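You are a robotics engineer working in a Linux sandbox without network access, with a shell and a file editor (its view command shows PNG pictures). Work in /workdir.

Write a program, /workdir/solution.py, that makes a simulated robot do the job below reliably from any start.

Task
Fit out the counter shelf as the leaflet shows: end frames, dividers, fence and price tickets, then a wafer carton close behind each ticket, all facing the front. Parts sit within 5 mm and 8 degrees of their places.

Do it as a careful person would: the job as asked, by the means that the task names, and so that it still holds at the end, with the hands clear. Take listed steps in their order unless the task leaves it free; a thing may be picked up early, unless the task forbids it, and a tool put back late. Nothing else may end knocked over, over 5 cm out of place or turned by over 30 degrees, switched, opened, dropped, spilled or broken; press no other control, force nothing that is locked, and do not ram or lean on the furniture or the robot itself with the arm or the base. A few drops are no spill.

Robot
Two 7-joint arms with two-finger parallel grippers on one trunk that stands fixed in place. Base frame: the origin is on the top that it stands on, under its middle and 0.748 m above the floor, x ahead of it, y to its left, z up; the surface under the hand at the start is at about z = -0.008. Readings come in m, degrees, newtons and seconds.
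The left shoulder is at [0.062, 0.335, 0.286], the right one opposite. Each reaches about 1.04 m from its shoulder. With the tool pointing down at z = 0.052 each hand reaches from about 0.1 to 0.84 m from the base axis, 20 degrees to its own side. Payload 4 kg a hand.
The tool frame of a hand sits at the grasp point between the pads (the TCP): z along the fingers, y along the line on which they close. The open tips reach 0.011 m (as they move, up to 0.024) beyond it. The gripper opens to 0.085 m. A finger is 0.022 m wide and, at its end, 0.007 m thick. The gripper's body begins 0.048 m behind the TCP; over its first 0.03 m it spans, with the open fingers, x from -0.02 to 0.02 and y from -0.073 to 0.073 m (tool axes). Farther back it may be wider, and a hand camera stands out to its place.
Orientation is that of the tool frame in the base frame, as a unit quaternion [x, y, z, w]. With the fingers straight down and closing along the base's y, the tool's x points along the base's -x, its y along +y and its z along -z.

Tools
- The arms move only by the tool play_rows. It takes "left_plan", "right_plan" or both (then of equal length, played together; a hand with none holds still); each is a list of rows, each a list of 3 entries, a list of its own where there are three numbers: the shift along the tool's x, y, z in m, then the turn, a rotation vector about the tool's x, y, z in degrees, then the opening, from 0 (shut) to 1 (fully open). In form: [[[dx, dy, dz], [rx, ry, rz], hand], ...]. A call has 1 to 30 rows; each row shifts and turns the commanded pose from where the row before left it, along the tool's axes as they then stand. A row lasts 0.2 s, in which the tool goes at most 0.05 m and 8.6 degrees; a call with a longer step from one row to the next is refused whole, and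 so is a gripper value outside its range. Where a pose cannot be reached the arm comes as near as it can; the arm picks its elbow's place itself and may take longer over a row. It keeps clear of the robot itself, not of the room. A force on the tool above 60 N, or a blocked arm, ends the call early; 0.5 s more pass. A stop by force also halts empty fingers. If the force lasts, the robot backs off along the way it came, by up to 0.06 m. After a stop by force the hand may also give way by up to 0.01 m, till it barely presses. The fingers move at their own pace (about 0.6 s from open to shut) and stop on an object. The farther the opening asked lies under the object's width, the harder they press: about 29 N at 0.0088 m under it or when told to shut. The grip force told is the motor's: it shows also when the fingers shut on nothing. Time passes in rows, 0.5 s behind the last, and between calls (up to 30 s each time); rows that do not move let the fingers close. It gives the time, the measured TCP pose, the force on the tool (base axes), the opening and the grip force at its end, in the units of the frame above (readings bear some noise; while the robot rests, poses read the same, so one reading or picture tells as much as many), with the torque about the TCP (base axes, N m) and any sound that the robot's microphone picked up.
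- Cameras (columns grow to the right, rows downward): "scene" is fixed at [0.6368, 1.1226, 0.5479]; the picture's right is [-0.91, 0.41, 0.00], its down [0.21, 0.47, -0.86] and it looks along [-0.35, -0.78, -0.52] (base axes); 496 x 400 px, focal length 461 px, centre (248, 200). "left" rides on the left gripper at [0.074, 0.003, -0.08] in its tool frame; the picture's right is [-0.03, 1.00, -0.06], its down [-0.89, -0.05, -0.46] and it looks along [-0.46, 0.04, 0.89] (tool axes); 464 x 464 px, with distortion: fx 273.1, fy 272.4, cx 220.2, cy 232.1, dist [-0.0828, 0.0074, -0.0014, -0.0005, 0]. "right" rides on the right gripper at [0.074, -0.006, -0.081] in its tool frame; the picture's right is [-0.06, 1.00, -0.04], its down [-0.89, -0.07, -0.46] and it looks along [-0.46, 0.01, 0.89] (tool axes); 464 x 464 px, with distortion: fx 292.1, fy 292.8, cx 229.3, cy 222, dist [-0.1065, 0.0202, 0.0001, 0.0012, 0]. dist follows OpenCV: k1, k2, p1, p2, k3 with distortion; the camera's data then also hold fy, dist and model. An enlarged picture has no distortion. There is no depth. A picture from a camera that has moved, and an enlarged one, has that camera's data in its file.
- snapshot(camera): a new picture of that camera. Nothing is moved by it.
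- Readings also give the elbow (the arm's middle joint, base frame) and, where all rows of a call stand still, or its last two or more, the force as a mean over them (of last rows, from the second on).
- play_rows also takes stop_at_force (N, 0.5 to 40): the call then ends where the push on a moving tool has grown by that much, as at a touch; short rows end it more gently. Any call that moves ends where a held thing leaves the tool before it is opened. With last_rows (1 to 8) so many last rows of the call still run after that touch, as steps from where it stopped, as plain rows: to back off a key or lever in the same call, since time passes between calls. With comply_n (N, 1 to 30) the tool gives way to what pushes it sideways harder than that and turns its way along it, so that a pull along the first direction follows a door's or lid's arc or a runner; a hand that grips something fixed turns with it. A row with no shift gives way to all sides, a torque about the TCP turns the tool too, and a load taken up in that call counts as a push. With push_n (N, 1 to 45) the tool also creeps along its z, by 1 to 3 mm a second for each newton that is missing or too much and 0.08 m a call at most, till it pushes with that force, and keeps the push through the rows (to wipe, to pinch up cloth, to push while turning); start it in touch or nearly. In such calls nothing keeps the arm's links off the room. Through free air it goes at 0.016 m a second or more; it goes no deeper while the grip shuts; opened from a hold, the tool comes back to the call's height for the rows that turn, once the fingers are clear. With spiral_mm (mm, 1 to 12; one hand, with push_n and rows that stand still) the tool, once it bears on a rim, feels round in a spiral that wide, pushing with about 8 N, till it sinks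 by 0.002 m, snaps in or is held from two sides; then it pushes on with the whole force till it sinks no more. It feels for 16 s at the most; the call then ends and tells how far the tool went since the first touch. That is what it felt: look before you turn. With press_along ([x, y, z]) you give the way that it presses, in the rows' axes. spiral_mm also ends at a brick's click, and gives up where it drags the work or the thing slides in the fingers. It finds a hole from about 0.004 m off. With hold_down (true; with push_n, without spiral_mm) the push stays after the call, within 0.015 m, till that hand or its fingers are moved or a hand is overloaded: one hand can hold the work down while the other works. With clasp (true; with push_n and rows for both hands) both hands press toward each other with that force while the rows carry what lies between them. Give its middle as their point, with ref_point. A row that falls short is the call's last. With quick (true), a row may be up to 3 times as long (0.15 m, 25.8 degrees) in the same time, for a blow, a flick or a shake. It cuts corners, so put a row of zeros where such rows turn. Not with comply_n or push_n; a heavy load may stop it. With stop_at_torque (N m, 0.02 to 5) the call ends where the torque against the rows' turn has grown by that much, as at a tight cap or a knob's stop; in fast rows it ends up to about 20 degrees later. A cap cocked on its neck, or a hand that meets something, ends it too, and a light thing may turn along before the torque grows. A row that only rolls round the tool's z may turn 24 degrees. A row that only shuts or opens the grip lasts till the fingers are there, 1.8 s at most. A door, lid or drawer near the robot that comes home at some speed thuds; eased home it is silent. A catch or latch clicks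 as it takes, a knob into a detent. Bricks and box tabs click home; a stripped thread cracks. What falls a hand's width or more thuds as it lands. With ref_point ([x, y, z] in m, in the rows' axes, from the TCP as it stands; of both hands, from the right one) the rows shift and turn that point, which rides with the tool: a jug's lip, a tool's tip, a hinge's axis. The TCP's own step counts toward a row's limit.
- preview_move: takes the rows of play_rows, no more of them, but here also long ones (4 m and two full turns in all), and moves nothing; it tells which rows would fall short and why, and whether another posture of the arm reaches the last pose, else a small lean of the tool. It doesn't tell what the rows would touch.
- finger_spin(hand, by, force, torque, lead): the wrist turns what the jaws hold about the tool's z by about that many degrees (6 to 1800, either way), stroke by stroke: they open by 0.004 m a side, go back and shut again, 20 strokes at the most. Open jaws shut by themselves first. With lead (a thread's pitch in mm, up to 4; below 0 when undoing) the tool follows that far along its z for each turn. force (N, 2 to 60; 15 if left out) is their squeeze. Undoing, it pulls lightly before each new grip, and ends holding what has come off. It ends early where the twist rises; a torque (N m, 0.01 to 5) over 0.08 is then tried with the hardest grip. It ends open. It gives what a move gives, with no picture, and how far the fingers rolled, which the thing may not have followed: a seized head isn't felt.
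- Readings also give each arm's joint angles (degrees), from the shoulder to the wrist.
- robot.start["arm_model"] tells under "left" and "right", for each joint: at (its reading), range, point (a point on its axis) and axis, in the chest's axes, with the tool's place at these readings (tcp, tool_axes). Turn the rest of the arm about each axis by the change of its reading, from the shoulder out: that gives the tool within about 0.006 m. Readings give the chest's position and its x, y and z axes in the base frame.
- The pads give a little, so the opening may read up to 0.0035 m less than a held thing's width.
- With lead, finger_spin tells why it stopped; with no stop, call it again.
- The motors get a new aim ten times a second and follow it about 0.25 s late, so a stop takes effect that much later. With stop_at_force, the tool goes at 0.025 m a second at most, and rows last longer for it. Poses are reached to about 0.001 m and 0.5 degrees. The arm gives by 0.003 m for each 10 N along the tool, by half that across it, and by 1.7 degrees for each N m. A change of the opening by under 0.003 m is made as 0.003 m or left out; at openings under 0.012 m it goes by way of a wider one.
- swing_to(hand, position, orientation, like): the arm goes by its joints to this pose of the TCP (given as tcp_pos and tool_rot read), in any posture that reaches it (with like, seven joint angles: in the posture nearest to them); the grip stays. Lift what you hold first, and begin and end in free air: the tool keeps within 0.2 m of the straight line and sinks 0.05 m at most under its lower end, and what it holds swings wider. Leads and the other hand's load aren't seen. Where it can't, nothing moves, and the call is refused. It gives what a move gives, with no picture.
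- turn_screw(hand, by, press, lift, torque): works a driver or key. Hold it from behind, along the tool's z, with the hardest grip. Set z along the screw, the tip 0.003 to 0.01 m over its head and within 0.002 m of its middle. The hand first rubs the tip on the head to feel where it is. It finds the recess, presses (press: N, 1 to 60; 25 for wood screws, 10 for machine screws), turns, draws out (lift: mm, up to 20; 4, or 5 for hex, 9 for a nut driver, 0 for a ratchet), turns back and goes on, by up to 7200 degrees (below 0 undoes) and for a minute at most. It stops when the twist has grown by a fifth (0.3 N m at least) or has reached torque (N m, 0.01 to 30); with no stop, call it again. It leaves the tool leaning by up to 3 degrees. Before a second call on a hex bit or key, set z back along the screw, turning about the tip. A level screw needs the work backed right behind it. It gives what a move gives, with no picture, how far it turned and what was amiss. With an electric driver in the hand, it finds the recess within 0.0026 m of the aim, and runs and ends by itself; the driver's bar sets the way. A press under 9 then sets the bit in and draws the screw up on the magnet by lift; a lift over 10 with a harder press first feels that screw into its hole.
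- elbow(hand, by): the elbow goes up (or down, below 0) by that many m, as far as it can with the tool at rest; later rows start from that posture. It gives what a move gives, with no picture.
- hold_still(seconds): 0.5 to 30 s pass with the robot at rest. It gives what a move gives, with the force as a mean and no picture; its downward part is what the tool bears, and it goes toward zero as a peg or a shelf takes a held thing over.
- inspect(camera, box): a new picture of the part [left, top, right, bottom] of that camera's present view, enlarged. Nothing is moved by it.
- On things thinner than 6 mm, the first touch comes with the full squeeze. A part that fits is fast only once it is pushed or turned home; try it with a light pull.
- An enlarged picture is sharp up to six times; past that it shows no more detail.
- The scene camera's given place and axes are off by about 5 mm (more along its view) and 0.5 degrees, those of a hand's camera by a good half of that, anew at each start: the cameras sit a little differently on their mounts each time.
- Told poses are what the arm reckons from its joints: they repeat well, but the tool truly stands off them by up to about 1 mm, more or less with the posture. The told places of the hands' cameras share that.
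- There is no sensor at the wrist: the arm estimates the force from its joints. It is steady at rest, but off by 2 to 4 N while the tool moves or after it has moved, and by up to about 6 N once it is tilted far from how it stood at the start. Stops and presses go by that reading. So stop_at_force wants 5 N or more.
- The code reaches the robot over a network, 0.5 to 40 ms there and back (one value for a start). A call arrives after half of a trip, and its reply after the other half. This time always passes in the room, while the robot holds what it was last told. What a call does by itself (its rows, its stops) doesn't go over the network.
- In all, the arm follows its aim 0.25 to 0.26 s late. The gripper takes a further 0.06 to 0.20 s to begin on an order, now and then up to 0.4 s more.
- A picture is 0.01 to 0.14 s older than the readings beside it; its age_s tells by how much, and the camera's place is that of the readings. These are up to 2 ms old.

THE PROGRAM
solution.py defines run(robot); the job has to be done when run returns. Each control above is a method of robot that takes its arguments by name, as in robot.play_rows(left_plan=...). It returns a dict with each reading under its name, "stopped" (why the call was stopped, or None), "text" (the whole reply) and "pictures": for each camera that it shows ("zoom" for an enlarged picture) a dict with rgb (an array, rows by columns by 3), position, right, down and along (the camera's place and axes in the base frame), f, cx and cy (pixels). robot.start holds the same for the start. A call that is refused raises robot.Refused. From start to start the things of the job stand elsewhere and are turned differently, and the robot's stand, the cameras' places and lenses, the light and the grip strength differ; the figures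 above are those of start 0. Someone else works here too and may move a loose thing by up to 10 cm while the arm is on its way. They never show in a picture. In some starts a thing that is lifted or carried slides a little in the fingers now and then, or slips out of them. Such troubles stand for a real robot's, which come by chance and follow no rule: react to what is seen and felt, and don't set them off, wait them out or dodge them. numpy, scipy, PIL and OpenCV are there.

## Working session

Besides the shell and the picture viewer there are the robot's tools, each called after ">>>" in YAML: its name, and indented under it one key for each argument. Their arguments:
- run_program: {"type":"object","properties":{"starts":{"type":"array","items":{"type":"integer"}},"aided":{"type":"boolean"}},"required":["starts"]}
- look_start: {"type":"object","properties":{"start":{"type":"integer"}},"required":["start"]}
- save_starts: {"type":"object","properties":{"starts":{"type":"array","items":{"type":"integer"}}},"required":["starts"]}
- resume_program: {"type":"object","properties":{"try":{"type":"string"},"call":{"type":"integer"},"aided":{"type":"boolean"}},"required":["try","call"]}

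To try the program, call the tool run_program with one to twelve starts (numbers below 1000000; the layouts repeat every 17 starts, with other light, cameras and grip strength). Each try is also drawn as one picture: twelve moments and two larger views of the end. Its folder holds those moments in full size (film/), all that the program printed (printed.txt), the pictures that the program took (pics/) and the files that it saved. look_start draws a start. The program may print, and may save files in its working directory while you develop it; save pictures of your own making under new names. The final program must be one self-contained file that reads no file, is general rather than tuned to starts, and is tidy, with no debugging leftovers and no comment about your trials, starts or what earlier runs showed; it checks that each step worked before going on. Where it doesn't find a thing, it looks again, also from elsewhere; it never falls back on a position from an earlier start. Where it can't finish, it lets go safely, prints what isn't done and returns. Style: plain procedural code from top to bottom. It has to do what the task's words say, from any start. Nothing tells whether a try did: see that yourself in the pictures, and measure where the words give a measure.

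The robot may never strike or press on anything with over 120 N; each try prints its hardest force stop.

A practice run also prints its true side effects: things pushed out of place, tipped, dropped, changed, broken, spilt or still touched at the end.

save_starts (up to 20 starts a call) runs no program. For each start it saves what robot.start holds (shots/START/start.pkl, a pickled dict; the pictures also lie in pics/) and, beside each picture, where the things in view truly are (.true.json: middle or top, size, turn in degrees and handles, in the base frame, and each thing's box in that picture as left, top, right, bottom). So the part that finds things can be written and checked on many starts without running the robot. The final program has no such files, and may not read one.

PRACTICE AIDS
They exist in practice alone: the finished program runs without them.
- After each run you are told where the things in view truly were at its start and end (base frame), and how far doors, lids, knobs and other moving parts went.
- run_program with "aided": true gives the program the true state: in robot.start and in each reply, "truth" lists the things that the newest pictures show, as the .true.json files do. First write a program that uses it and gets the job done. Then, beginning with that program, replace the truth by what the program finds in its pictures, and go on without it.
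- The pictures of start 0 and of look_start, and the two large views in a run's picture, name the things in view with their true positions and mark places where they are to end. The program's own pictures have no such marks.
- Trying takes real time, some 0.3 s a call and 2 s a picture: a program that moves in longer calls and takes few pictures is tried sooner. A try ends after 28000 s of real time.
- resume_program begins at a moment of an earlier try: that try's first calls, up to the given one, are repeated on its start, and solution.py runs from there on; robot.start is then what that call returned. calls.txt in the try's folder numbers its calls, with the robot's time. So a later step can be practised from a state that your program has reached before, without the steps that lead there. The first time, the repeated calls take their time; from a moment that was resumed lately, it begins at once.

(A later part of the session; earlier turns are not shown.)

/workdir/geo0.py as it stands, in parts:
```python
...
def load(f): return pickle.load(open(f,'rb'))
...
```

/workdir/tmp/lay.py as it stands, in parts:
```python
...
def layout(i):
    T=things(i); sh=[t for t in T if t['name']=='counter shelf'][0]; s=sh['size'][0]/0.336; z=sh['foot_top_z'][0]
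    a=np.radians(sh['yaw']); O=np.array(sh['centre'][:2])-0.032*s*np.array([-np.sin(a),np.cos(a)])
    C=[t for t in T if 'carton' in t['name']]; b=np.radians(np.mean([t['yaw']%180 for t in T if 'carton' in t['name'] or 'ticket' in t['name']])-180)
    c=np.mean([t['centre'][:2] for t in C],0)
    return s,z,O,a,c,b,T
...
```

>>> run_program:
  starts: [1,2,3,4,5,6,7,9,10,11]
  aided: true

```text
start 1: the program ran to its end; ended at 162 s after 115 calls; force stops 0; side effects: none; picture: runs/010_start1/film.png
truly, at the start (base frame, m): counter shelf middle [0.35, 0.327, 0.082], turned -131.0 degrees; wire fence middle [0.589, 0.629, 0.035], turned -36.0 degrees; tall end frame middle [0.631, 0.466, 0.058], turned -126.0 degrees; tall end frame middle [0.58, 0.504, 0.058], turned -126.0 degrees; low wire divider middle [0.525, 0.544, 0.037], turned -126.0 degrees; low wire divider middle [0.474, 0.582, 0.037], turned -126.0 degrees; low wire divider middle [0.422, 0.62, 0.037], turned -126.0 degrees; red price ticket middle [0.084, 0.228, 0.031], turned 50.0 degrees; raspberry wafer carton middle [0.165, 0.034, 0.071], turned -130.0 degrees; yellow price ticket middle [0.059, 0.124, 0.031], turned 50.0 degrees; honey wafer carton middle [0.112, 0.079, 0.071], turned -130.0 degrees; green price ticket middle [0.121, 0.197, 0.031], turned 50.0 degrees; pandan wafer carton middle [0.174, 0.152, 0.071], turned 50.0 degrees; purple price ticket middle [0.022, 0.155, 0.031], turned 50.0 degrees; taro wafer carton middle [0.227, 0.107, 0.071], turned 50.0 degrees; drilled block middle [0.542, 0.565, 0.009], turned -126.0 degrees
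truly, at the end (base frame, m): counter shelf middle [0.35, 0.327, 0.082], turned -131.0 degrees; wire fence middle [0.305, 0.367, 0.063], turned 49.0 degrees; tall end frame middle [0.252, 0.187, 0.086], turned 139.0 degrees; tall end frame middle [0.475, 0.44, 0.086], turned 139.0 degrees; low wire divider middle [0.309, 0.252, 0.065], turned 139.0 degrees; low wire divider middle [0.363, 0.313, 0.065], turned 139.0 degrees; low wire divider middle [0.418, 0.375, 0.065], turned 139.0 degrees; red price ticket middle [0.084, 0.228, 0.031], turned 50.0 degrees; raspberry wafer carton middle [0.165, 0.034, 0.071], turned -130.0 degrees; yellow price ticket middle [0.059, 0.124, 0.031], turned 50.0 degrees; honey wafer carton middle [0.112, 0.079, 0.071], turned -130.0 degrees; green price ticket middle [0.121, 0.197, 0.031], turned 50.0 degrees; pandan wafer carton middle [0.174, 0.152, 0.071], turned 50.0 degrees; purple price ticket middle [0.022, 0.155, 0.031], turned 50.0 degrees; taro wafer carton middle [0.227, 0.107, 0.071], turned 50.0 degrees; delivery insert middle [0.131, 0.126, 0.01], turned -130.0 degrees

start 2: the program ran to its end; ended at 188 s after 118 calls; force stops 0; side effects: none; picture: runs/010_start2/film.png
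truly, at the start (base frame, m): counter shelf middle [0.389, 0.354, 0.069], turned -136.0 degrees; wire fence middle [0.575, 0.656, 0.028], turned -29.0 degrees; tall end frame middle [0.63, 0.518, 0.048], turned -119.0 degrees; tall end frame middle [0.581, 0.545, 0.048], turned -119.0 degrees; low wire divider middle [0.528, 0.574, 0.03], turned -119.0 degrees; low wire divider middle [0.479, 0.602, 0.03], turned -119.0 degrees; low wire divider middle [0.429, 0.629, 0.03], turned -119.0 degrees; red price ticket middle [0.077, 0.147, 0.024], turned -132.0 degrees; raspberry wafer carton middle [0.122, 0.105, 0.059], turned -132.0 degrees; yellow price ticket middle [0.134, 0.209, 0.024], turned 48.0 degrees; honey wafer carton middle [0.167, 0.064, 0.059], turned 48.0 degrees; green price ticket middle [0.102, 0.238, 0.024], turned 48.0 degrees; pandan wafer carton middle [0.225, 0.127, 0.059], turned -132.0 degrees; purple price ticket middle [0.045, 0.175, 0.024], turned -132.0 degrees; taro wafer carton middle [0.179, 0.168, 0.059], turned 48.0 degrees; counter shelf leaflet middle [0.581, 0.077, 0.129], turned -118.0 degrees
truly, at the end (base frame, m): counter shelf middle [0.389, 0.354, 0.069], turned -136.0 degrees; wire fence middle [0.352, 0.393, 0.053], turned 44.0 degrees; tall end frame middle [0.294, 0.237, 0.073], turned 134.0 degrees; tall end frame middle [0.505, 0.444, 0.073], turned 134.0 degrees; low wire divider middle [0.529, 0.51, 0.015], turned -135.0 degrees; low wire divider middle [0.401, 0.342, 0.054], turned 135.0 degrees; low wire divider middle [0.453, 0.393, 0.054], turned 134.0 degrees; red price ticket middle [0.077, 0.147, 0.024], turned -132.0 degrees; raspberry wafer carton middle [0.122, 0.105, 0.059], turned -132.0 degrees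; yellow price ticket middle [0.134, 0.209, 0.024], turned 48.0 degrees; honey wafer carton middle [0.167, 0.064, 0.059], turned 48.0 degrees; green price ticket middle [0.102, 0.238, 0.024], turned 48.0 degrees; pandan wafer carton middle [0.225, 0.127, 0.059], turned -132.0 degrees; purple price ticket middle [0.045, 0.175, 0.024], turned -132.0 degrees; taro wafer carton middle [0.179, 0.168, 0.059], turned 48.0 degrees; drilled block middle [0.538, 0.595, 0.005], turned -119.0 degrees

start 3: the program ran to its end; ended at 161 s after 115 calls; force stops 0; side effects: none; picture: runs/010_start3/film.png
truly, at the start (base frame, m): counter shelf middle [0.342, 0.341, 0.07], turned -122.0 degrees; wire fence middle [0.581, 0.63, 0.026], turned -25.0 degrees; tall end frame middle [0.651, 0.489, 0.048], turned -115.0 degrees; tall end frame middle [0.596, 0.514, 0.048], turned -115.0 degrees; low wire divider middle [0.538, 0.54, 0.028], turned -115.0 degrees; low wire divider middle [0.483, 0.565, 0.028], turned -115.0 degrees; low wire divider middle [0.429, 0.591, 0.028], turned -115.0 degrees; red price ticket middle [0.038, 0.166, 0.022], turned 47.0 degrees; raspberry wafer carton middle [0.167, 0.046, 0.059], turned 47.0 degrees; yellow price ticket middle [0.132, 0.201, 0.022], turned 47.0 degrees; honey wafer carton middle [0.228, 0.113, 0.059], turned 47.0 degrees; green price ticket middle [0.071, 0.135, 0.022], turned -133.0 degrees; pandan wafer carton middle [0.18, 0.157, 0.059], turned -133.0 degrees; purple price ticket middle [0.099, 0.232, 0.022], turned -133.0 degrees; taro wafer carton middle [0.119, 0.091, 0.059], turned 47.0 degrees; drilled block middle [0.55, 0.563, 0.002], turned -115.0 degrees
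truly, at the end (base frame, m): counter shelf middle [0.342, 0.341, 0.07], turned -122.0 degrees; wire fence middle [0.295, 0.371, 0.052], turned 58.0 degrees; tall end frame middle [0.276, 0.201, 0.074], turned 148.0 degrees; tall end frame middle [0.44, 0.463, 0.074], turned 148.0 degrees; low wire divider middle [0.317, 0.266, 0.054], turned 148.0 degrees; low wire divider middle [0.359, 0.332, 0.054], turned 148.0 degrees; low wire divider middle [0.399, 0.397, 0.054], turned 148.0 degrees; red price ticket middle [0.038, 0.166, 0.022], turned 47.0 degrees; raspberry wafer carton middle [0.167, 0.046, 0.059], turned 47.0 degrees; yellow price ticket middle [0.132, 0.201, 0.022], turned 47.0 degrees; honey wafer carton middle [0.228, 0.113, 0.059], turned 47.0 degrees; green price ticket middle [0.071, 0.135, 0.022], turned -133.0 degrees; pandan wafer carton middle [0.18, 0.157, 0.059], turned -133.0 degrees; purple price ticket middle [0.099, 0.232, 0.022], turned -133.0 degrees; taro wafer carton middle [0.119, 0.091, 0.059], turned 47.0 degrees; delivery insert middle [0.139, 0.134, 0.003], turned -133.0 degrees

start 4: the program ran to its end; ended at 169 s after 115 calls; force stops 0; side effects: none; picture: runs/010_start4/film.png
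truly, at the start (base frame, m): counter shelf middle [0.397, 0.38, 0.072], turned -153.0 degrees; wire fence middle [0.661, 0.638, 0.029], turned -62.0 degrees; tall end frame middle [0.632, 0.485, 0.05], turned -152.0 degrees; tall end frame middle [0.604, 0.537, 0.05], turned -152.0 degrees; low wire divider middle [0.574, 0.593, 0.03], turned -152.0 degrees; low wire divider middle [0.546, 0.645, 0.03], turned -152.0 degrees; low wire divider middle [0.518, 0.697, 0.03], turned -152.0 degrees; red price ticket middle [0.072, 0.228, 0.024], turned 42.0 degrees; raspberry wafer carton middle [0.144, 0.147, 0.061], turned 42.0 degrees; yellow price ticket middle [0.102, 0.195, 0.024], turned 42.0 degrees; honey wafer carton middle [0.254, 0.158, 0.061], turned 42.0 degrees; green price ticket middle [0.139, 0.287, 0.024], turned 42.0 degrees; pandan wafer carton middle [0.187, 0.099, 0.061], turned 42.0 degrees; purple price ticket middle [0.168, 0.254, 0.024], turned 42.0 degrees; taro wafer carton middle [0.211, 0.206, 0.061], turned 40.0 degrees; counter shelf leaflet middle [0.592, 0.098, 0.128], turned -133.0 degrees
truly, at the end (base frame, m): counter shelf middle [0.397, 0.38, 0.072], turned -153.0 degrees; wire fence middle [0.372, 0.43, 0.054], turned 27.0 degrees; tall end frame middle [0.27, 0.296, 0.075], turned 117.0 degrees; tall end frame middle [0.539, 0.432, 0.075], turned 117.0 degrees; low wire divider middle [0.336, 0.329, 0.056], turned 117.0 degrees; low wire divider middle [0.405, 0.364, 0.056], turned 117.0 degrees; low wire divider middle [0.474, 0.399, 0.056], turned 117.0 degrees; red price ticket middle [0.072, 0.228, 0.024], turned 42.0 degrees; raspberry wafer carton middle [0.144, 0.147, 0.061], turned 42.0 degrees; yellow price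 ticket middle [0.102, 0.195, 0.024], turned 42.0 degrees; honey wafer carton middle [0.254, 0.158, 0.061], turned 42.0 degrees; green price ticket middle [0.139, 0.287, 0.024], turned 42.0 degrees; pandan wafer carton middle [0.187, 0.099, 0.061], turned 42.0 degrees; purple price ticket middle [0.168, 0.254, 0.024], turned 42.0 degrees; taro wafer carton middle [0.211, 0.206, 0.061], turned 40.0 degrees; drilled block middle [0.595, 0.604, 0.004], turned -152.0 degrees

start 5: the program ran to its end; ended at 160 s after 115 calls; force stops 0; side effects: none; picture: runs/010_start5/film.png
truly, at the start (base frame, m): counter shelf middle [0.372, 0.354, 0.076], turned -131.0 degrees; wire fence middle [0.601, 0.67, 0.03], turned -30.0 degrees; tall end frame middle [0.661, 0.514, 0.053], turned -120.0 degrees; tall end frame middle [0.605, 0.546, 0.053], turned -120.0 degrees; low wire divider middle [0.547, 0.58, 0.032], turned -120.0 degrees; low wire divider middle [0.492, 0.612, 0.032], turned -120.0 degrees; low wire divider middle [0.436, 0.644, 0.032], turned -120.0 degrees; red price ticket middle [0.076, 0.159, 0.025], turned 48.0 degrees; raspberry wafer carton middle [0.243, 0.139, 0.065], turned 48.0 degrees; yellow price ticket middle [0.04, 0.19, 0.025], turned -131.0 degrees; honey wafer carton middle [0.18, 0.067, 0.065], turned 49.0 degrees; green price ticket middle [0.139, 0.231, 0.025], turned -131.0 degrees; pandan wafer carton middle [0.191, 0.185, 0.065], turned 49.0 degrees; purple price ticket middle [0.103, 0.262, 0.025], turned -131.0 degrees; taro wafer carton middle [0.128, 0.113, 0.065], turned 49.0 degrees; drilled block middle [0.561, 0.602, 0.004], turned -120.0 degrees
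truly, at the end (base frame, m): counter shelf middle [0.372, 0.354, 0.076], turned -131.0 degrees; wire fence middle [0.328, 0.394, 0.058], turned 49.0 degrees; tall end frame middle [0.279, 0.22, 0.081], turned 139.0 degrees; tall end frame middle [0.459, 0.427, 0.049], turned 139.0 degrees; low wire divider middle [0.332, 0.28, 0.059], turned 139.0 degrees; low wire divider middle [0.386, 0.342, 0.059], turned 139.0 degrees; low wire divider middle [0.421, 0.391, 0.05], turned 126.0 degrees; red price ticket middle [0.076, 0.159, 0.025], turned 48.0 degrees; raspberry wafer carton middle [0.243, 0.139, 0.065], turned 48.0 degrees; yellow price ticket middle [0.04, 0.19, 0.025], turned -131.0 degrees; honey wafer carton middle [0.18, 0.067, 0.065], turned 49.0 degrees; green price ticket middle [0.139, 0.231, 0.025], turned -131.0 degrees; pandan wafer carton middle [0.191, 0.185, 0.065], turned 49.0 degrees; purple price ticket middle [0.103, 0.262, 0.025], turned -131.0 degrees; taro wafer carton middle [0.128, 0.113, 0.065], turned 49.0 degrees; delivery insert middle [0.147, 0.159, 0.005], turned -131.0 degrees

start 6: the program ran to its end; ended at 166 s after 115 calls; force stops 0; side effects: none; picture: runs/010_start6/film.png
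truly, at the start (base frame, m): counter shelf middle [0.359, 0.369, 0.072], turned -136.0 degrees; wire fence middle [0.639, 0.643, 0.027], turned -43.0 degrees; tall end frame middle [0.661, 0.481, 0.049], turned -133.0 degrees; tall end frame middle [0.616, 0.524, 0.049], turned -133.0 degrees; low wire divider middle [0.568, 0.569, 0.028], turned -133.0 degrees; low wire divider middle [0.523, 0.611, 0.028], turned -133.0 degrees; low wire divider middle [0.477, 0.653, 0.028], turned -133.0 degrees; red price ticket middle [0.049, 0.201, 0.022], turned 46.0 degrees; raspberry wafer carton middle [0.13, 0.122, 0.061], turned 45.0 degrees; yellow price ticket middle [0.147, 0.236, 0.022], turned 46.0 degrees; honey wafer carton middle [0.243, 0.142, 0.061], turned -134.0 degrees; green price ticket middle [0.113, 0.268, 0.022], turned 46.0 degrees; pandan wafer carton middle [0.179, 0.075, 0.061], turned 46.0 degrees; purple price ticket middle [0.082, 0.169, 0.022], turned 46.0 degrees; taro wafer carton middle [0.195, 0.189, 0.061], turned 46.0 degrees; drilled block middle [0.586, 0.587, 0.001], turned -133.0 degrees
truly, at the end (base frame, m): counter shelf middle [0.359, 0.369, 0.072], turned -136.0 degrees; wire fence middle [0.319, 0.41, 0.053], turned 44.0 degrees; tall end frame middle [0.257, 0.244, 0.076], turned 134.0 degrees; tall end frame middle [0.49, 0.47, 0.076], turned 134.0 degrees; low wire divider middle [0.314, 0.3, 0.055], turned 134.0 degrees; low wire divider middle [0.371, 0.355, 0.055], turned 134.0 degrees; low wire divider middle [0.43, 0.412, 0.055], turned 134.0 degrees; red price ticket middle [0.049, 0.201, 0.022], turned 46.0 degrees; raspberry wafer carton middle [0.13, 0.122, 0.061], turned 45.0 degrees; yellow price ticket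 middle [0.147, 0.236, 0.022], turned 46.0 degrees; honey wafer carton middle [0.243, 0.142, 0.061], turned -134.0 degrees; green price ticket middle [0.113, 0.268, 0.022], turned 46.0 degrees; pandan wafer carton middle [0.179, 0.075, 0.061], turned 46.0 degrees; purple price ticket middle [0.082, 0.169, 0.022], turned 46.0 degrees; taro wafer carton middle [0.195, 0.189, 0.061], turned 46.0 degrees; delivery insert middle [0.152, 0.166, 0.002], turned -134.0 degrees

start 7: the program ran to its end; ended at 171 s after 115 calls; force stops 0; side effects: none; picture: runs/010_start7/film.png
truly, at the start (base frame, m): counter shelf middle [0.383, 0.273, 0.071], turned -133.0 degrees; wire fence middle [0.631, 0.541, 0.028], turned -34.0 degrees; tall end frame middle [0.677, 0.392, 0.05], turned -124.0 degrees; tall end frame middle [0.627, 0.425, 0.05], turned -124.0 degrees; low wire divider middle [0.575, 0.46, 0.03], turned -124.0 degrees; low wire divider middle [0.526, 0.493, 0.03], turned -124.0 degrees; low wire divider middle [0.477, 0.527, 0.03], turned -124.0 degrees; red price ticket middle [0.067, 0.23, 0.024], turned 43.0 degrees; raspberry wafer carton middle [0.076, 0.089, 0.061], turned 43.0 degrees; yellow price ticket middle [0.032, 0.136, 0.024], turned 43.0 degrees; honey wafer carton middle [0.141, 0.15, 0.061], turned 43.0 degrees; green price ticket middle [0.002, 0.169, 0.024], turned 43.0 degrees; pandan wafer carton middle [0.12, 0.042, 0.061], turned 43.0 degrees; purple price ticket middle [0.097, 0.197, 0.024], turned 43.0 degrees; taro wafer carton middle [0.185, 0.103, 0.061], turned -135.0 degrees; counter shelf leaflet middle [0.567, 0.005, 0.128], turned -156.0 degrees
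truly, at the end (base frame, m): counter shelf middle [0.383, 0.273, 0.071], turned -133.0 degrees; wire fence middle [0.342, 0.311, 0.054], turned 47.0 degrees; tall end frame middle [0.288, 0.147, 0.075], turned 137.0 degrees; tall end frame middle [0.502, 0.374, 0.075], turned 137.0 degrees; low wire divider middle [0.342, 0.205, 0.055], turned 137.0 degrees; low wire divider middle [0.395, 0.261, 0.055], turned 137.0 degrees; low wire divider middle [0.448, 0.317, 0.055], turned 137.0 degrees; red price ticket middle [0.067, 0.23, 0.024], turned 43.0 degrees; raspberry wafer carton middle [0.076, 0.089, 0.061], turned 43.0 degrees; yellow price ticket middle [0.032, 0.136, 0.024], turned 43.0 degrees; honey wafer carton middle [0.141, 0.15, 0.061], turned 43.0 degrees; green price ticket middle [0.002, 0.169, 0.024], turned 43.0 degrees; pandan wafer carton middle [0.12, 0.042, 0.061], turned 43.0 degrees; purple price ticket middle [0.097, 0.197, 0.024], turned 43.0 degrees; taro wafer carton middle [0.185, 0.103, 0.061], turned -135.0 degrees; drilled block middle [0.586, 0.48, 0.004], turned -124.0 degrees

start 9: the program ran to its end; ended at 164 s after 115 calls; force stops 0; side effects: none; picture: runs/010_start9/film.png
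truly, at the start (base frame, m): counter shelf middle [0.368, 0.366, 0.07], turned -142.0 degrees; wire fence middle [0.635, 0.636, 0.028], turned -43.0 degrees; tall end frame middle [0.658, 0.483, 0.049], turned -133.0 degrees; tall end frame middle [0.614, 0.524, 0.049], turned -133.0 degrees; low wire divider middle [0.569, 0.566, 0.029], turned -133.0 degrees; low wire divider middle [0.525, 0.605, 0.029], turned -133.0 degrees; low wire divider middle [0.482, 0.645, 0.029], turned -133.0 degrees; red price ticket middle [0.118, 0.268, 0.023], turned 46.0 degrees; raspberry wafer carton middle [0.179, 0.085, 0.06], turned 46.0 degrees; yellow price ticket middle [0.088, 0.174, 0.023], turned -134.0 degrees; honey wafer carton middle [0.241, 0.148, 0.06], turned 46.0 degrees; green price ticket middle [0.15, 0.237, 0.023], turned 46.0 degrees; pandan wafer carton middle [0.133, 0.129, 0.06], turned 46.0 degrees; purple price ticket middle [0.056, 0.205, 0.023], turned 46.0 degrees; taro wafer carton middle [0.195, 0.192, 0.06], turned 46.0 degrees; counter shelf leaflet middle [0.576, 0.083, 0.127], turned -142.0 degrees
truly, at the end (base frame, m): counter shelf middle [0.368, 0.366, 0.07], turned -142.0 degrees; wire fence middle [0.334, 0.41, 0.053], turned 38.0 degrees; tall end frame middle [0.256, 0.256, 0.074], turned 128.0 degrees; tall end frame middle [0.502, 0.448, 0.074], turned 128.0 degrees; low wire divider middle [0.317, 0.304, 0.055], turned 128.0 degrees; low wire divider middle [0.438, 0.398, 0.055], turned 128.0 degrees; low wire divider middle [0.484, 0.641, 0.029], turned -133.0 degrees; red price ticket middle [0.118, 0.268, 0.023], turned 46.0 degrees; raspberry wafer carton middle [0.179, 0.085, 0.06], turned 46.0 degrees; yellow price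 ticket middle [0.088, 0.174, 0.023], turned -134.0 degrees; honey wafer carton middle [0.241, 0.148, 0.06], turned 46.0 degrees; green price ticket middle [0.15, 0.237, 0.023], turned 46.0 degrees; pandan wafer carton middle [0.133, 0.129, 0.06], turned 46.0 degrees; purple price ticket middle [0.056, 0.205, 0.023], turned 46.0 degrees; taro wafer carton middle [0.195, 0.192, 0.06], turned 46.0 degrees; delivery insert middle [0.154, 0.171, 0.005], turned -134.0 degrees

start 10: the program ran to its end; ended at 165 s after 115 calls; force stops 0; side effects: none; picture: runs/010_start10/film.png
truly, at the start (base frame, m): counter shelf middle [0.369, 0.299, 0.066], turned -132.0 degrees; wire fence middle [0.604, 0.561, 0.023], turned -42.0 degrees; tall end frame middle [0.63, 0.409, 0.044], turned -132.0 degrees; tall end frame middle [0.586, 0.448, 0.044], turned -132.0 degrees; low wire divider middle [0.539, 0.489, 0.025], turned -132.0 degrees; low wire divider middle [0.495, 0.528, 0.025], turned -132.0 degrees; low wire divider middle [0.451, 0.568, 0.025], turned -132.0 degrees; raspberry wafer carton middle [0.134, 0.065, 0.055], turned 39.0 degrees; yellow price ticket middle [0.124, 0.22, 0.019], turned -141.0 degrees; honey wafer carton middle [0.203, 0.12, 0.055], turned 39.0 degrees; pandan wafer carton middle [0.094, 0.115, 0.055], turned -141.0 degrees; taro wafer carton middle [0.163, 0.17, 0.055], turned -141.0 degrees; counter shelf leaflet middle [0.51, 0.004, 0.123], turned -153.0 degrees; drilled block middle [0.556, 0.507, -0.001], turned -132.0 degrees; delivery insert middle [0.12, 0.154, 0.0], turned -141.0 degrees
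truly, at the end (base frame, m): counter shelf middle [0.369, 0.299, 0.066], turned -132.0 degrees; wire fence middle [0.335, 0.33, 0.057], turned 48.0 degrees; tall end frame middle [0.281, 0.174, 0.07], turned 138.0 degrees; tall end frame middle [0.482, 0.4, 0.07], turned 138.0 degrees; low wire divider middle [0.331, 0.231, 0.05], turned 138.0 degrees; low wire divider middle [0.382, 0.288, 0.05], turned 138.0 degrees; low wire divider middle [0.433, 0.344, 0.05], turned 138.0 degrees; red price ticket middle [0.027, 0.199, 0.019], turned 39.0 degrees; raspberry wafer carton middle [0.134, 0.065, 0.055], turned 39.0 degrees; yellow price ticket middle [0.124, 0.22, 0.019], turned -141.0 degrees; honey wafer carton middle [0.203, 0.12, 0.055], turned 39.0 degrees; green price ticket middle [0.096, 0.254, 0.019], turned -142.0 degrees; pandan wafer carton middle [0.094, 0.115, 0.055], turned -141.0 degrees; purple price ticket middle [0.055, 0.165, 0.019], turned -141.0 degrees; taro wafer carton middle [0.163, 0.17, 0.055], turned -141.0 degrees; delivery insert middle [0.12, 0.154, 0.0], turned -141.0 degrees

start 11: the program ran to its end; ended at 162 s after 115 calls; force stops 0; side effects: none; picture: runs/010_start11/film.png
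truly, at the start (base frame, m): counter shelf middle [0.313, 0.338, 0.066], turned -123.0 degrees; wire fence middle [0.503, 0.63, 0.026], turned -36.0 degrees; tall end frame middle [0.542, 0.488, 0.046], turned -126.0 degrees; tall end frame middle [0.496, 0.521, 0.046], turned -126.0 degrees; low wire divider middle [0.448, 0.555, 0.027], turned -126.0 degrees; low wire divider middle [0.402, 0.588, 0.027], turned -126.0 degrees; low wire divider middle [0.357, 0.621, 0.027], turned -126.0 degrees; raspberry wafer carton middle [0.194, 0.105, 0.056], turned 52.0 degrees; yellow price ticket middle [0.098, 0.18, 0.021], turned 52.0 degrees; honey wafer carton middle [0.142, 0.039, 0.056], turned 52.0 degrees; pandan wafer carton middle [0.146, 0.143, 0.056], turned 52.0 degrees; taro wafer carton middle [0.094, 0.076, 0.056], turned 52.0 degrees; counter shelf leaflet middle [0.518, 0.051, 0.127], turned -114.0 degrees; drilled block middle [0.463, 0.574, 0.003], turned -126.0 degrees; delivery insert middle [0.109, 0.118, 0.004], turned -128.0 degrees
truly, at the end (base frame, m): counter shelf middle [0.313, 0.338, 0.066], turned -123.0 degrees; wire fence middle [0.269, 0.366, 0.05], turned 57.0 degrees; tall end frame middle [0.248, 0.207, 0.07], turned 147.0 degrees; tall end frame middle [0.406, 0.451, 0.07], turned 147.0 degrees; low wire divider middle [0.287, 0.267, 0.051], turned 147.0 degrees; low wire divider middle [0.327, 0.328, 0.051], turned 147.0 degrees; low wire divider middle [0.367, 0.391, 0.051], turned 147.0 degrees; red price ticket middle [0.065, 0.206, 0.021], turned 52.0 degrees; raspberry wafer carton middle [0.194, 0.105, 0.056], turned 52.0 degrees; yellow price ticket middle [0.098, 0.18, 0.021], turned 52.0 degrees; honey wafer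 carton middle [0.142, 0.039, 0.056], turned 52.0 degrees; green price ticket middle [0.013, 0.14, 0.021], turned -128.0 degrees; pandan wafer carton middle [0.146, 0.143, 0.056], turned 52.0 degrees; purple price ticket middle [0.046, 0.114, 0.021], turned 52.0 degrees; taro wafer carton middle [0.094, 0.076, 0.056], turned 52.0 degrees; drilled block middle [0.461, 0.572, 0.003], turned -126.0 degrees
```

```bash
cd /workdir; for i in 1 2 3 4 5 6 7 9 10 11; do echo "== $i"; tail -n +2 runs/010_start$i/log.txt | grep -v -E "\] (end frame|divider|fence)$" | grep -v -E " in .* foot (29|30|31)\." | cut -c1-330; done; grep " in " runs/010_start1/log.txt | head -2
```

```text
== 1
[ 25.0 v9] cal 0.029678012190203232 [ 0.3245  0.3497 -0.0016] -131.4078202273285 1.065382270173365 [-2.068  -0.7482 -1.2017] [-0.1336  0.0044  0.2315]
[162.0 v10] real 176.77786326408386
== 2
[ 25.6 v9] cal 0.03160892430856283 [ 0.368   0.3766 -0.0036] -135.4937032967868 0.9462645106090706 [ 2.8007 -1.7084  2.6008] [-0.0819 -0.1989  0.339 ]
[ 43.4 v10]    hover [0.5 0.1 3.3] tilt 0 yaw 135.0 [0.297, 0.24, 0.111] 0.0037
[ 47.0 v10] in stopped in row 14 (left hand): the force on the tool changed by as much as was asked; the commanded pose now lies on the row's line, as far along as the tool got foot 27.2 F [ 0.2  1.2 -0.4] w 0.0037 33.6 ["stopped in row 14 (left hand): the force on the tool changed by as much as was asked; the commanded pose now
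[ 47.0 v10]    in [ 0.3 -0.6  2.7] tilt 0 yaw 134.0 [0.296, 0.239, 0.073] 0.0037
[ 70.7 v10] in stopped in row 14 (left hand): the force on the tool changed by as much as was asked; the commanded pose now lies on the row's line, as far along as the tool got foot 28.6 F [-0.2  1.4  0.1] w 0.0037 33.8 ["stopped in row 14 (left hand): the force on the tool changed by as much as was asked; the commanded pose now
[ 87.3 v10] over stopped in row 4 (left hand): the held thing left the tool; the commanded pose is now the measured one foot 203.6 F [0.9 2.6 0.5] w 0.0 30.6 ['heard: thud', 'stopped in row 4 (left hand): the held thing left the tool; the commanded pose is now the measured one']
[ 87.3 v10]    hover [  28.9  -28.8 -202.4] tilt 91 yaw -134.0 [0.53, 0.509, 0.016] 0.0
[110.5 v10] in None foot 25.0 F [ 0.7  2.3 -0.5] w 0.0 30.4 []
[110.5 v10]    in [-26.4 282.  -35.8] tilt 90 yaw -134.0 [0.53, 0.509, 0.015] 0.0
[124.6 v10]    lift [-0.4  0.1 -3.9] tilt 0 yaw -119.0 [0.477, 0.603, 0.054] 0.0037
[130.8 v10]    hover [-0.8 -0.1 -3.3] tilt 1 yaw 135.0 [0.401, 0.343, 0.087] 0.0037
[134.1 v10] in stopped in row 14 (left hand): the force on the tool changed by as much as was asked; the commanded pose now lies on the row's line, as far along as the tool got foot 33.9 F [-0.4  0.9  0.2] w 0.0037 32.8 ["stopped in row 14 (left hand): the force on the tool changed by as much as was asked; the commanded pose now
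[134.1 v10]    in [-0.2 -0.6 -3.8] tilt 0 yaw 135.0 [0.401, 0.342, 0.054] 0.0037
[187.6 v10] real 211.06076836585999
== 3
[ 25.4 v9] cal 0.03355054425004212 [ 0.315   0.3569 -0.0082] -121.8558277321751 1.0050713161065519 [ 2.7525 -4.0763  0.3228] [ 0.2339 -0.0502  0.446 ]
[ 44.9 v10] in stopped in row 14 (left hand): the force on the tool changed by as much as was asked; the commanded pose now lies on the row's line, as far along as the tool got foot 28.8 F [-1.5  0.5  1.6] w 0.0035 20.1 ["stopped in row 14 (left hand): the force on the tool changed by as much as was asked; the commanded pose now
[ 67.2 v10] in stopped in row 14 (left hand): the force on the tool changed by as much as was asked; the commanded pose now lies on the row's line, as far along as the tool got foot 28.9 F [-0.2 -1.2  2. ] w 0.0035 21.1 ["stopped in row 14 (left hand): the force on the tool changed by as much as was asked; the commanded pose now
[161.1 v10] real 171.9803020954132
== 4
[ 23.1 v9] cal 0.03748323409251042 [ 0.3814  0.4081 -0.0053] -153.16177646181814 0.989230682815306 [ 0.1955 -2.4218  0.1364] [-0.1337 -0.132  -0.3295]
[ 66.4 v10] in None foot 28.0 F [ 0.3 -1.5  1.3] w 0.0036 26.0 []
[111.5 v10]    hover [-0.6  0.9  4.8] tilt 0 yaw 117.0 [0.405, 0.365, 0.097] 0.0036
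[115.5 v10] in None foot 26.4 F [ 0.   1.4 -1.4] w 0.0036 25.8 []
[115.5 v10]    in [0.1 1.  4.6] tilt 0 yaw 117.0 [0.405, 0.364, 0.056] 0.0036
[139.2 v10] in stopped in row 14 (left hand): the force on the tool changed by as much as was asked; the commanded pose now lies on the row's line, as far along as the tool got foot 32.3 F [-0.1 -1.1  0.5] w 0.0036 26.6 ["stopped in row 14 (left hand): the force on the tool changed by as much as was asked; the commanded pose now
[168.5 v10] real 190.88464212417603
== 5
[ 25.2 v9] cal 0.0428439626362655 [ 0.3453  0.3775 -0.0045] -131.69952162597818 1.0634407017692358 [-0.7065 -2.379  -0.0873] [ 0.1199  0.2595 -0.1202]
[ 41.9 v10]    hover [-2.8  0.8 -2.7] tilt 0 yaw 139.0 [0.273, 0.22, 0.115] 0.0039
[ 45.2 v10] in stopped in row 14 (left hand): the force on the tool changed by as much as was asked; the commanded pose now lies on the row's line, as far along as the tool got foot 33.0 F [ 2.8 -1.4 -1.9] w 0.0039 16.9 ["stopped in row 14 (left hand): the force on the tool changed by as much as was asked; the commanded pose now
[ 45.2 v10]    in [-1.   0.5 -2.9] tilt 2 yaw 139.0 [0.276, 0.218, 0.082] 0.0039
[ 64.3 v10]    hover [-3.3  1.1 -4.3] tilt 0 yaw 139.0 [0.493, 0.47, 0.113] 0.0039
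[ 66.2 v10] in stopped in row 7 (left hand): the force on the tool changed by as much as was asked; the commanded pose now lies on the row's line, as far along as the tool got foot 52.6 F [ 0.6  0.7 -0.4] w 0.0039 17.5 ["stopped in row 7 (left hand): the force on the tool changed by as much as was asked; the commanded pose now l
[ 66.2 v10]    in [-2.6  1.1 -4.7] tilt 0 yaw 139.0 [0.494, 0.47, 0.101] 0.0039
[102.4 v10]    lift [ 1.2  0.5 -2.4] tilt 0 yaw -120.0 [0.492, 0.612, 0.057] 0.0039
[108.2 v10]    hover [ 0.2  0.4 -3. ] tilt 0 yaw 139.0 [0.384, 0.342, 0.094] 0.0039
[131.0 v10]    hover [-1.7  0.6 -1.8] tilt 0 yaw 139.0 [0.438, 0.405, 0.094] 0.0039
[132.8 v10] in stopped in row 6 (left hand): the force on the tool changed by as much as was asked; the commanded pose now lies on the row's line, as far along as the tool got foot 53.7 F [0.1 1.9 0.8] w 0.0039 17.1 ["stopped in row 6 (left hand): the force on the tool changed by as much as was asked; the commanded pose now lies
[147.5 v10]    lift [ 0.7  1.9 -1.5] tilt 1 yaw -30.0 [0.602, 0.672, 0.055] 0.0043
[152.7 v10]    hover [ 1.8 -0.5 -2.3] tilt 0 yaw 49.0 [0.327, 0.395, 0.092] 0.0043
[156.1 v10]    in [ 1.8  0.3 -2.2] tilt 1 yaw 49.0 [0.327, 0.395, 0.058] 0.0043
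[159.8 v10] real 175.77099561691284
== 6
[ 24.8 v9] cal 0.025246377093050172 [ 0.3369  0.393  -0.0093] -135.99717529234178 1.0325758695857015 [-1.9868 -0.3039 -1.6579] [-0.0718  0.1654 -0.0324]
[165.7 v10] real 174.9753646850586
== 7
[ 26.5 v9] cal 0.03284929791941228 [ 0.3597  0.2949 -0.0056] -133.37679408855627 0.9901739606339324 [ 0.4932 -0.035  -2.0091] [-0.2733 -0.0023 -0.03  ]
[ 92.3 v10]    hover [-0.3  0.1  3.6] tilt 0 yaw 136.0 [0.342, 0.205, 0.095] 0.0036
[ 95.6 v10] in None foot 27.4 F [ 3.2 -1.8  2.9] w 0.0036 31.1 []
[ 95.6 v10]    in [-0.7 -0.2  3.8] tilt 0 yaw 137.0 [0.342, 0.205, 0.056] 0.0036
[158.0 v10]    lift [-1.3  0.4  2.3] tilt 0 yaw -34.0 [0.627, 0.542, 0.053] 0.004
[166.8 v10] in stopped in row 14 (left hand): the force on the tool changed by as much as was asked; the commanded pose now lies on the row's line, as far along as the tool got foot 28.7 F [ 1.6 -0.4  0.3] w 0.004 32.4 ["stopped in row 14 (left hand): the force on the tool changed by as much as was asked; the commanded pose now 
[170.6 v10] real 195.048166513443
== 9
[ 23.4 v9] cal 0.03348578663233188 [ 0.3489  0.391  -0.0059] -142.11398948777565 0.9795768038476745 [ 0.1771 -2.4707 -2.2502] [-0.334  -0.0957  0.0653]
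[ 63.4 v10]    hover [-0.8  0.3 12.6] tilt 0 yaw 128.0 [0.5, 0.447, 0.119] 0.0032
[ 66.8 v10] in None foot 22.1 F [ 0.3  0.7 -0.4] w 0.0032 32.4 []
[ 66.8 v10]    in [-0.6  0.4 12.4] tilt 0 yaw 128.0 [0.5, 0.447, 0.078] 0.0032
[ 80.5 v10]    lift [-0.3  0.3  3.5] tilt 0 yaw -133.0 [0.572, 0.563, 0.054] 0.0036
[ 86.2 v10]    hover [-0.8  0.6  6.1] tilt 0 yaw 128.0 [0.319, 0.306, 0.092] 0.0036
[ 89.8 v10] in stopped in row 14 (left hand): the force on the tool changed by as much as was asked; the commanded pose now lies on the row's line, as far along as the tool got foot 24.7 F [ 0.  -1.1  0.7] w 0.0036 32.6 ["stopped in row 14 (left hand): the force on the tool changed by as much as was asked; the commanded pose now
[ 89.8 v10]    in [-0.2 -0.   6.4] tilt 0 yaw 128.0 [0.319, 0.305, 0.055] 0.0036
[103.8 v10]    lift [ -2.    0.5 -27.3] tilt 1 yaw -133.0 [0.528, 0.602, 0.029] 0.0
[104.6 v10] up stopped in row 2 (left hand): the held thing left the tool; the commanded pose is now the measured one foot 91.3 F [ 0.   0.8 -5.2] w 0.0 30.6 ['stopped in row 2 (left hand): the held thing left the tool; the commanded pose is now the measured one']
[108.7 v10]    hover [  0.4 -77.5 -33. ] tilt 4 yaw 128.0 [0.317, 0.304, 0.055] 0.0
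[112.1 v10] in None foot 23.8 F [-0.5  0.6 -0.3] w 0.0 30.7 []
[112.1 v10]    in [  0.3 -78.8   7.2] tilt 4 yaw 128.0 [0.317, 0.304, 0.055] 0.0
[163.8 v10] real 184.9551739692688
== 10
[ 24.3 v9] cal 0.046692578491814726 [ 0.3453  0.3204 -0.0101] -131.80201522721478 0.9809338372572556 [-0.2823 -0.6619  0.4051] [-0.1867 -0.2241  0.0963]
[154.0 v10]    lift [ 2.8  0.6 -1.1] tilt 0 yaw -42.0 [0.603, 0.563, 0.048] 0.0041
[159.6 v10]    hover [ 4.  -0.1 -0.9] tilt 1 yaw 48.0 [0.328, 0.34, 0.081] 0.0041
[161.6 v10] in stopped in row 7 (left hand): the force on the tool changed by as much as was asked; the commanded pose now lies on the row's line, as far along as the tool got foot 50.3 F [-0.6 -1.7 -0.1] w 0.0041 32.3 ["stopped in row 7 (left hand): the force on the tool changed by as much as was asked; the commanded pose now l
[161.6 v10]    in [ 3.5  0.1 -1.3] tilt 0 yaw 48.0 [0.328, 0.34, 0.067] 0.0041
[165.3 v10] real 189.60033798217773
== 11
[ 25.1 v9] cal 0.037147561258587494 [ 0.2874  0.3538 -0.0059] -122.81021188723435 0.935504650707897 [-0.3866  1.0605 -0.4025] [ 0.0213  0.3038 -0.1354]
[149.3 v10]    lift [-2.   0.1  1.9] tilt 1 yaw -36.0 [0.502, 0.629, 0.05] 0.0036
[154.8 v10]    hover [-2.   0.4  2.3] tilt 0 yaw 57.0 [0.266, 0.364, 0.086] 0.0036
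[157.6 v10] in stopped in row 10 (left hand): the force on the tool changed by as much as was asked; the commanded pose now lies on the row's line, as far along as the tool got foot 41.2 F [0.4 1.2 1.9] w 0.0036 33.0 ["stopped in row 10 (left hand): the force on the tool changed by as much as was asked; the commanded pose now li
[157.6 v10]    in [-1.6  0.6  1.7] tilt 0 yaw 57.0 [0.268, 0.366, 0.062] 0.0036
[162.0 v10] real 186.2339210510254
[ 44.8 v10] in stopped in row 14 (left hand): the force on the tool changed by as much as was asked; the commanded pose now lies on the row's line, as far along as the tool got foot 30.0 F [-0.5  0.3 -0.5] w 0.004 22.0 ["stopped in row 14 (left hand): the force on the tool changed by as much as was asked; the commanded pose now lies on the row's line, as far along as the tool got"]
[ 67.1 v10] in stopped in row 14 (left hand): the force on the tool changed by as much as was asked; the commanded pose now lies on the row's line, as far along as the tool got foot 30.2 F [ 0.3 -1.3  1.1] w 0.004 22.3 ["stopped in row 14 (left hand): the force on the tool changed by as much as was asked; the commanded pose now lies on the row's line, as far along as the tool got"]
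```

```bash
cd /workdir; python3 - <<'E'
import pickle,numpy as np,sys
sys.path.insert(0,'tmp')
d=pickle.load(open('shots/0/start.pkl','rb'))
for h in('left','right'):
    m=d['arm_model'][h]
    for k,v in m.items():
        if isinstance(v,list) and isinstance(v[0],dict):
            for j in v: print(j)
        else: print(k,v)
from lay import *
for i in range(17):
    s,z,O,a,c,b,T=layout(i); R=np.array([[np.cos(a),-np.sin(a)],[np.sin(a),np.cos(a)]])
    L=[t for t in T if 'leaflet' in t['name']]
    if not L: continue
    t=L[0]; y=np.radians(t['yaw']); Q=np.array([[np.cos(y),-np.sin(y)],[np.sin(y),np.cos(y)]])
    P=[R.T@(np.array(t['centre'][:2])+Q@[u*t['size'][0]/2,w*t['size'][1]/2]-O) for w in(-1,1) for u in(-1,1)]
    print(i,t['size'],(np.array(P)*1000).round().astype(int).tolist(),'Lbase',(R.T@([.06,.33]-O)*1000).round(),'ins',(R.T@(c-O)*1000).round())
E
```

```text
at [22.65, 13.95, 54.49, 89.32, -11.45, 82.69, -147.47]
range [[-175.0, 175.0], [-126.0, 126.0], [-175.0, 175.0], [2.0, 145.0], [-175.0, 175.0], [-117.0, 117.0], [-175.0, 175.0]]
point [[0.06, 0.33, -0.1283], [0.0621, 0.335, 0.0], [0.1113, 0.3213, 0.2042], [0.1613, 0.2964, 0.4071], [0.3389, 0.4022, 0.3791], [0.4275, 0.4585, 0.3655], [0.4275, 0.4582, 0.1981]]
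axis [[0.0, 0.0, -1.0], [0.3851, 0.9229, 0.0], [0.2224, -0.0928, 0.9705], [-0.5054, 0.8403, 0.1962], [0.8363, 0.533, -0.1284], [-0.5375, 0.8432, -0.0006], [-0.0007, -0.0011, -1.0]]
slides [False, False, False, False, False, False, False]
tcp [0.4274, 0.458, 0.056]
tool_axes [[-1.0, 0.0001, 0.0007], [0.0001, 1.0, -0.0011], [-0.0007, -0.0011, -1.0]]
at [49.52, 24.61, 0.12, 75.83, -0.05, 79.49, 130.61]
range [[-175.0, 175.0], [-126.0, 126.0], [-175.0, 175.0], [2.0, 145.0], [-175.0, 175.0], [-117.0, 117.0], [-175.0, 175.0]]
point [[0.06, -0.33, -0.1283], [0.0641, -0.3335, 0.0], [0.1258, -0.271, 0.1913], [0.1779, -0.2002, 0.3826], [0.3064, -0.0404, 0.3448], [0.374, 0.0388, 0.3256], [0.374, 0.0391, 0.1581]]
axis [[0.0, 0.0, 1.0], [-0.7606, 0.6492, 0.0], [-0.2704, -0.3168, -0.9092], [-0.7595, 0.6506, -0.0008], [-0.6399, -0.7468, 0.1812], [-0.7594, 0.6507, 0.0], [-0.0007, -0.0009, 1.0]]
slides [False, False, False, False, False, False, False]
tcp [0.3741, 0.0392, 0.0161]
tool_axes [[-1.0, -0.0002, -0.0007], [-0.0002, 1.0, 0.0009], [0.0007, 0.0009, -1.0]]
0 [0.42, 0.193, 0.265] [[-225, 322], [185, 228], [-181, 510], [228, 416]] Lbase [ 161. -174.] ins [283.  35.]
2 [0.42, 0.193, 0.265] [[-116, 206], [284, 336], [-175, 390], [224, 520]] Lbase [ 253. -181.] ins [321.  52.]
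4 [0.42, 0.193, 0.265] [[-210, 209], [185, 353], [-276, 390], [119, 534]] Lbase [323. -77.] ins [280. 144.]
7 [0.42, 0.193, 0.265] [[-160, 342], [226, 178], [-85, 520], [302, 356]] Lbase [ 179. -243.] ins [302. -32.]
8 [0.42, 0.193, 0.265] [[-330, 367], [85, 301], [-300, 558], [115, 492]] Lbase [ 243. -155.] ins [279.  82.]
9 [0.42, 0.193, 0.265] [[-200, 286], [220, 286], [-200, 479], [220, 479]] Lbase [ 265. -130.] ins [283.  99.]
10 [0.42, 0.193, 0.265] [[-106, 319], [286, 168], [-37, 499], [356, 348]] Lbase [ 184. -219.] ins [282. -11.]
11 [0.42, 0.193, 0.265] [[-63, 230], [352, 296], [-93, 421], [321, 486]] Lbase [ 145. -178.] ins [299.  23.]
15 [0.42, 0.193, 0.265] [[-161, 331], [257, 295], [-144, 523], [274, 487]] Lbase [ 183. -144.] ins [292.  82.]
16 [0.42, 0.193, 0.265] [[-240, 297], [179, 326], [-253, 489], [166, 518]] Lbase [ 174. -127.] ins [290. 108.]
```

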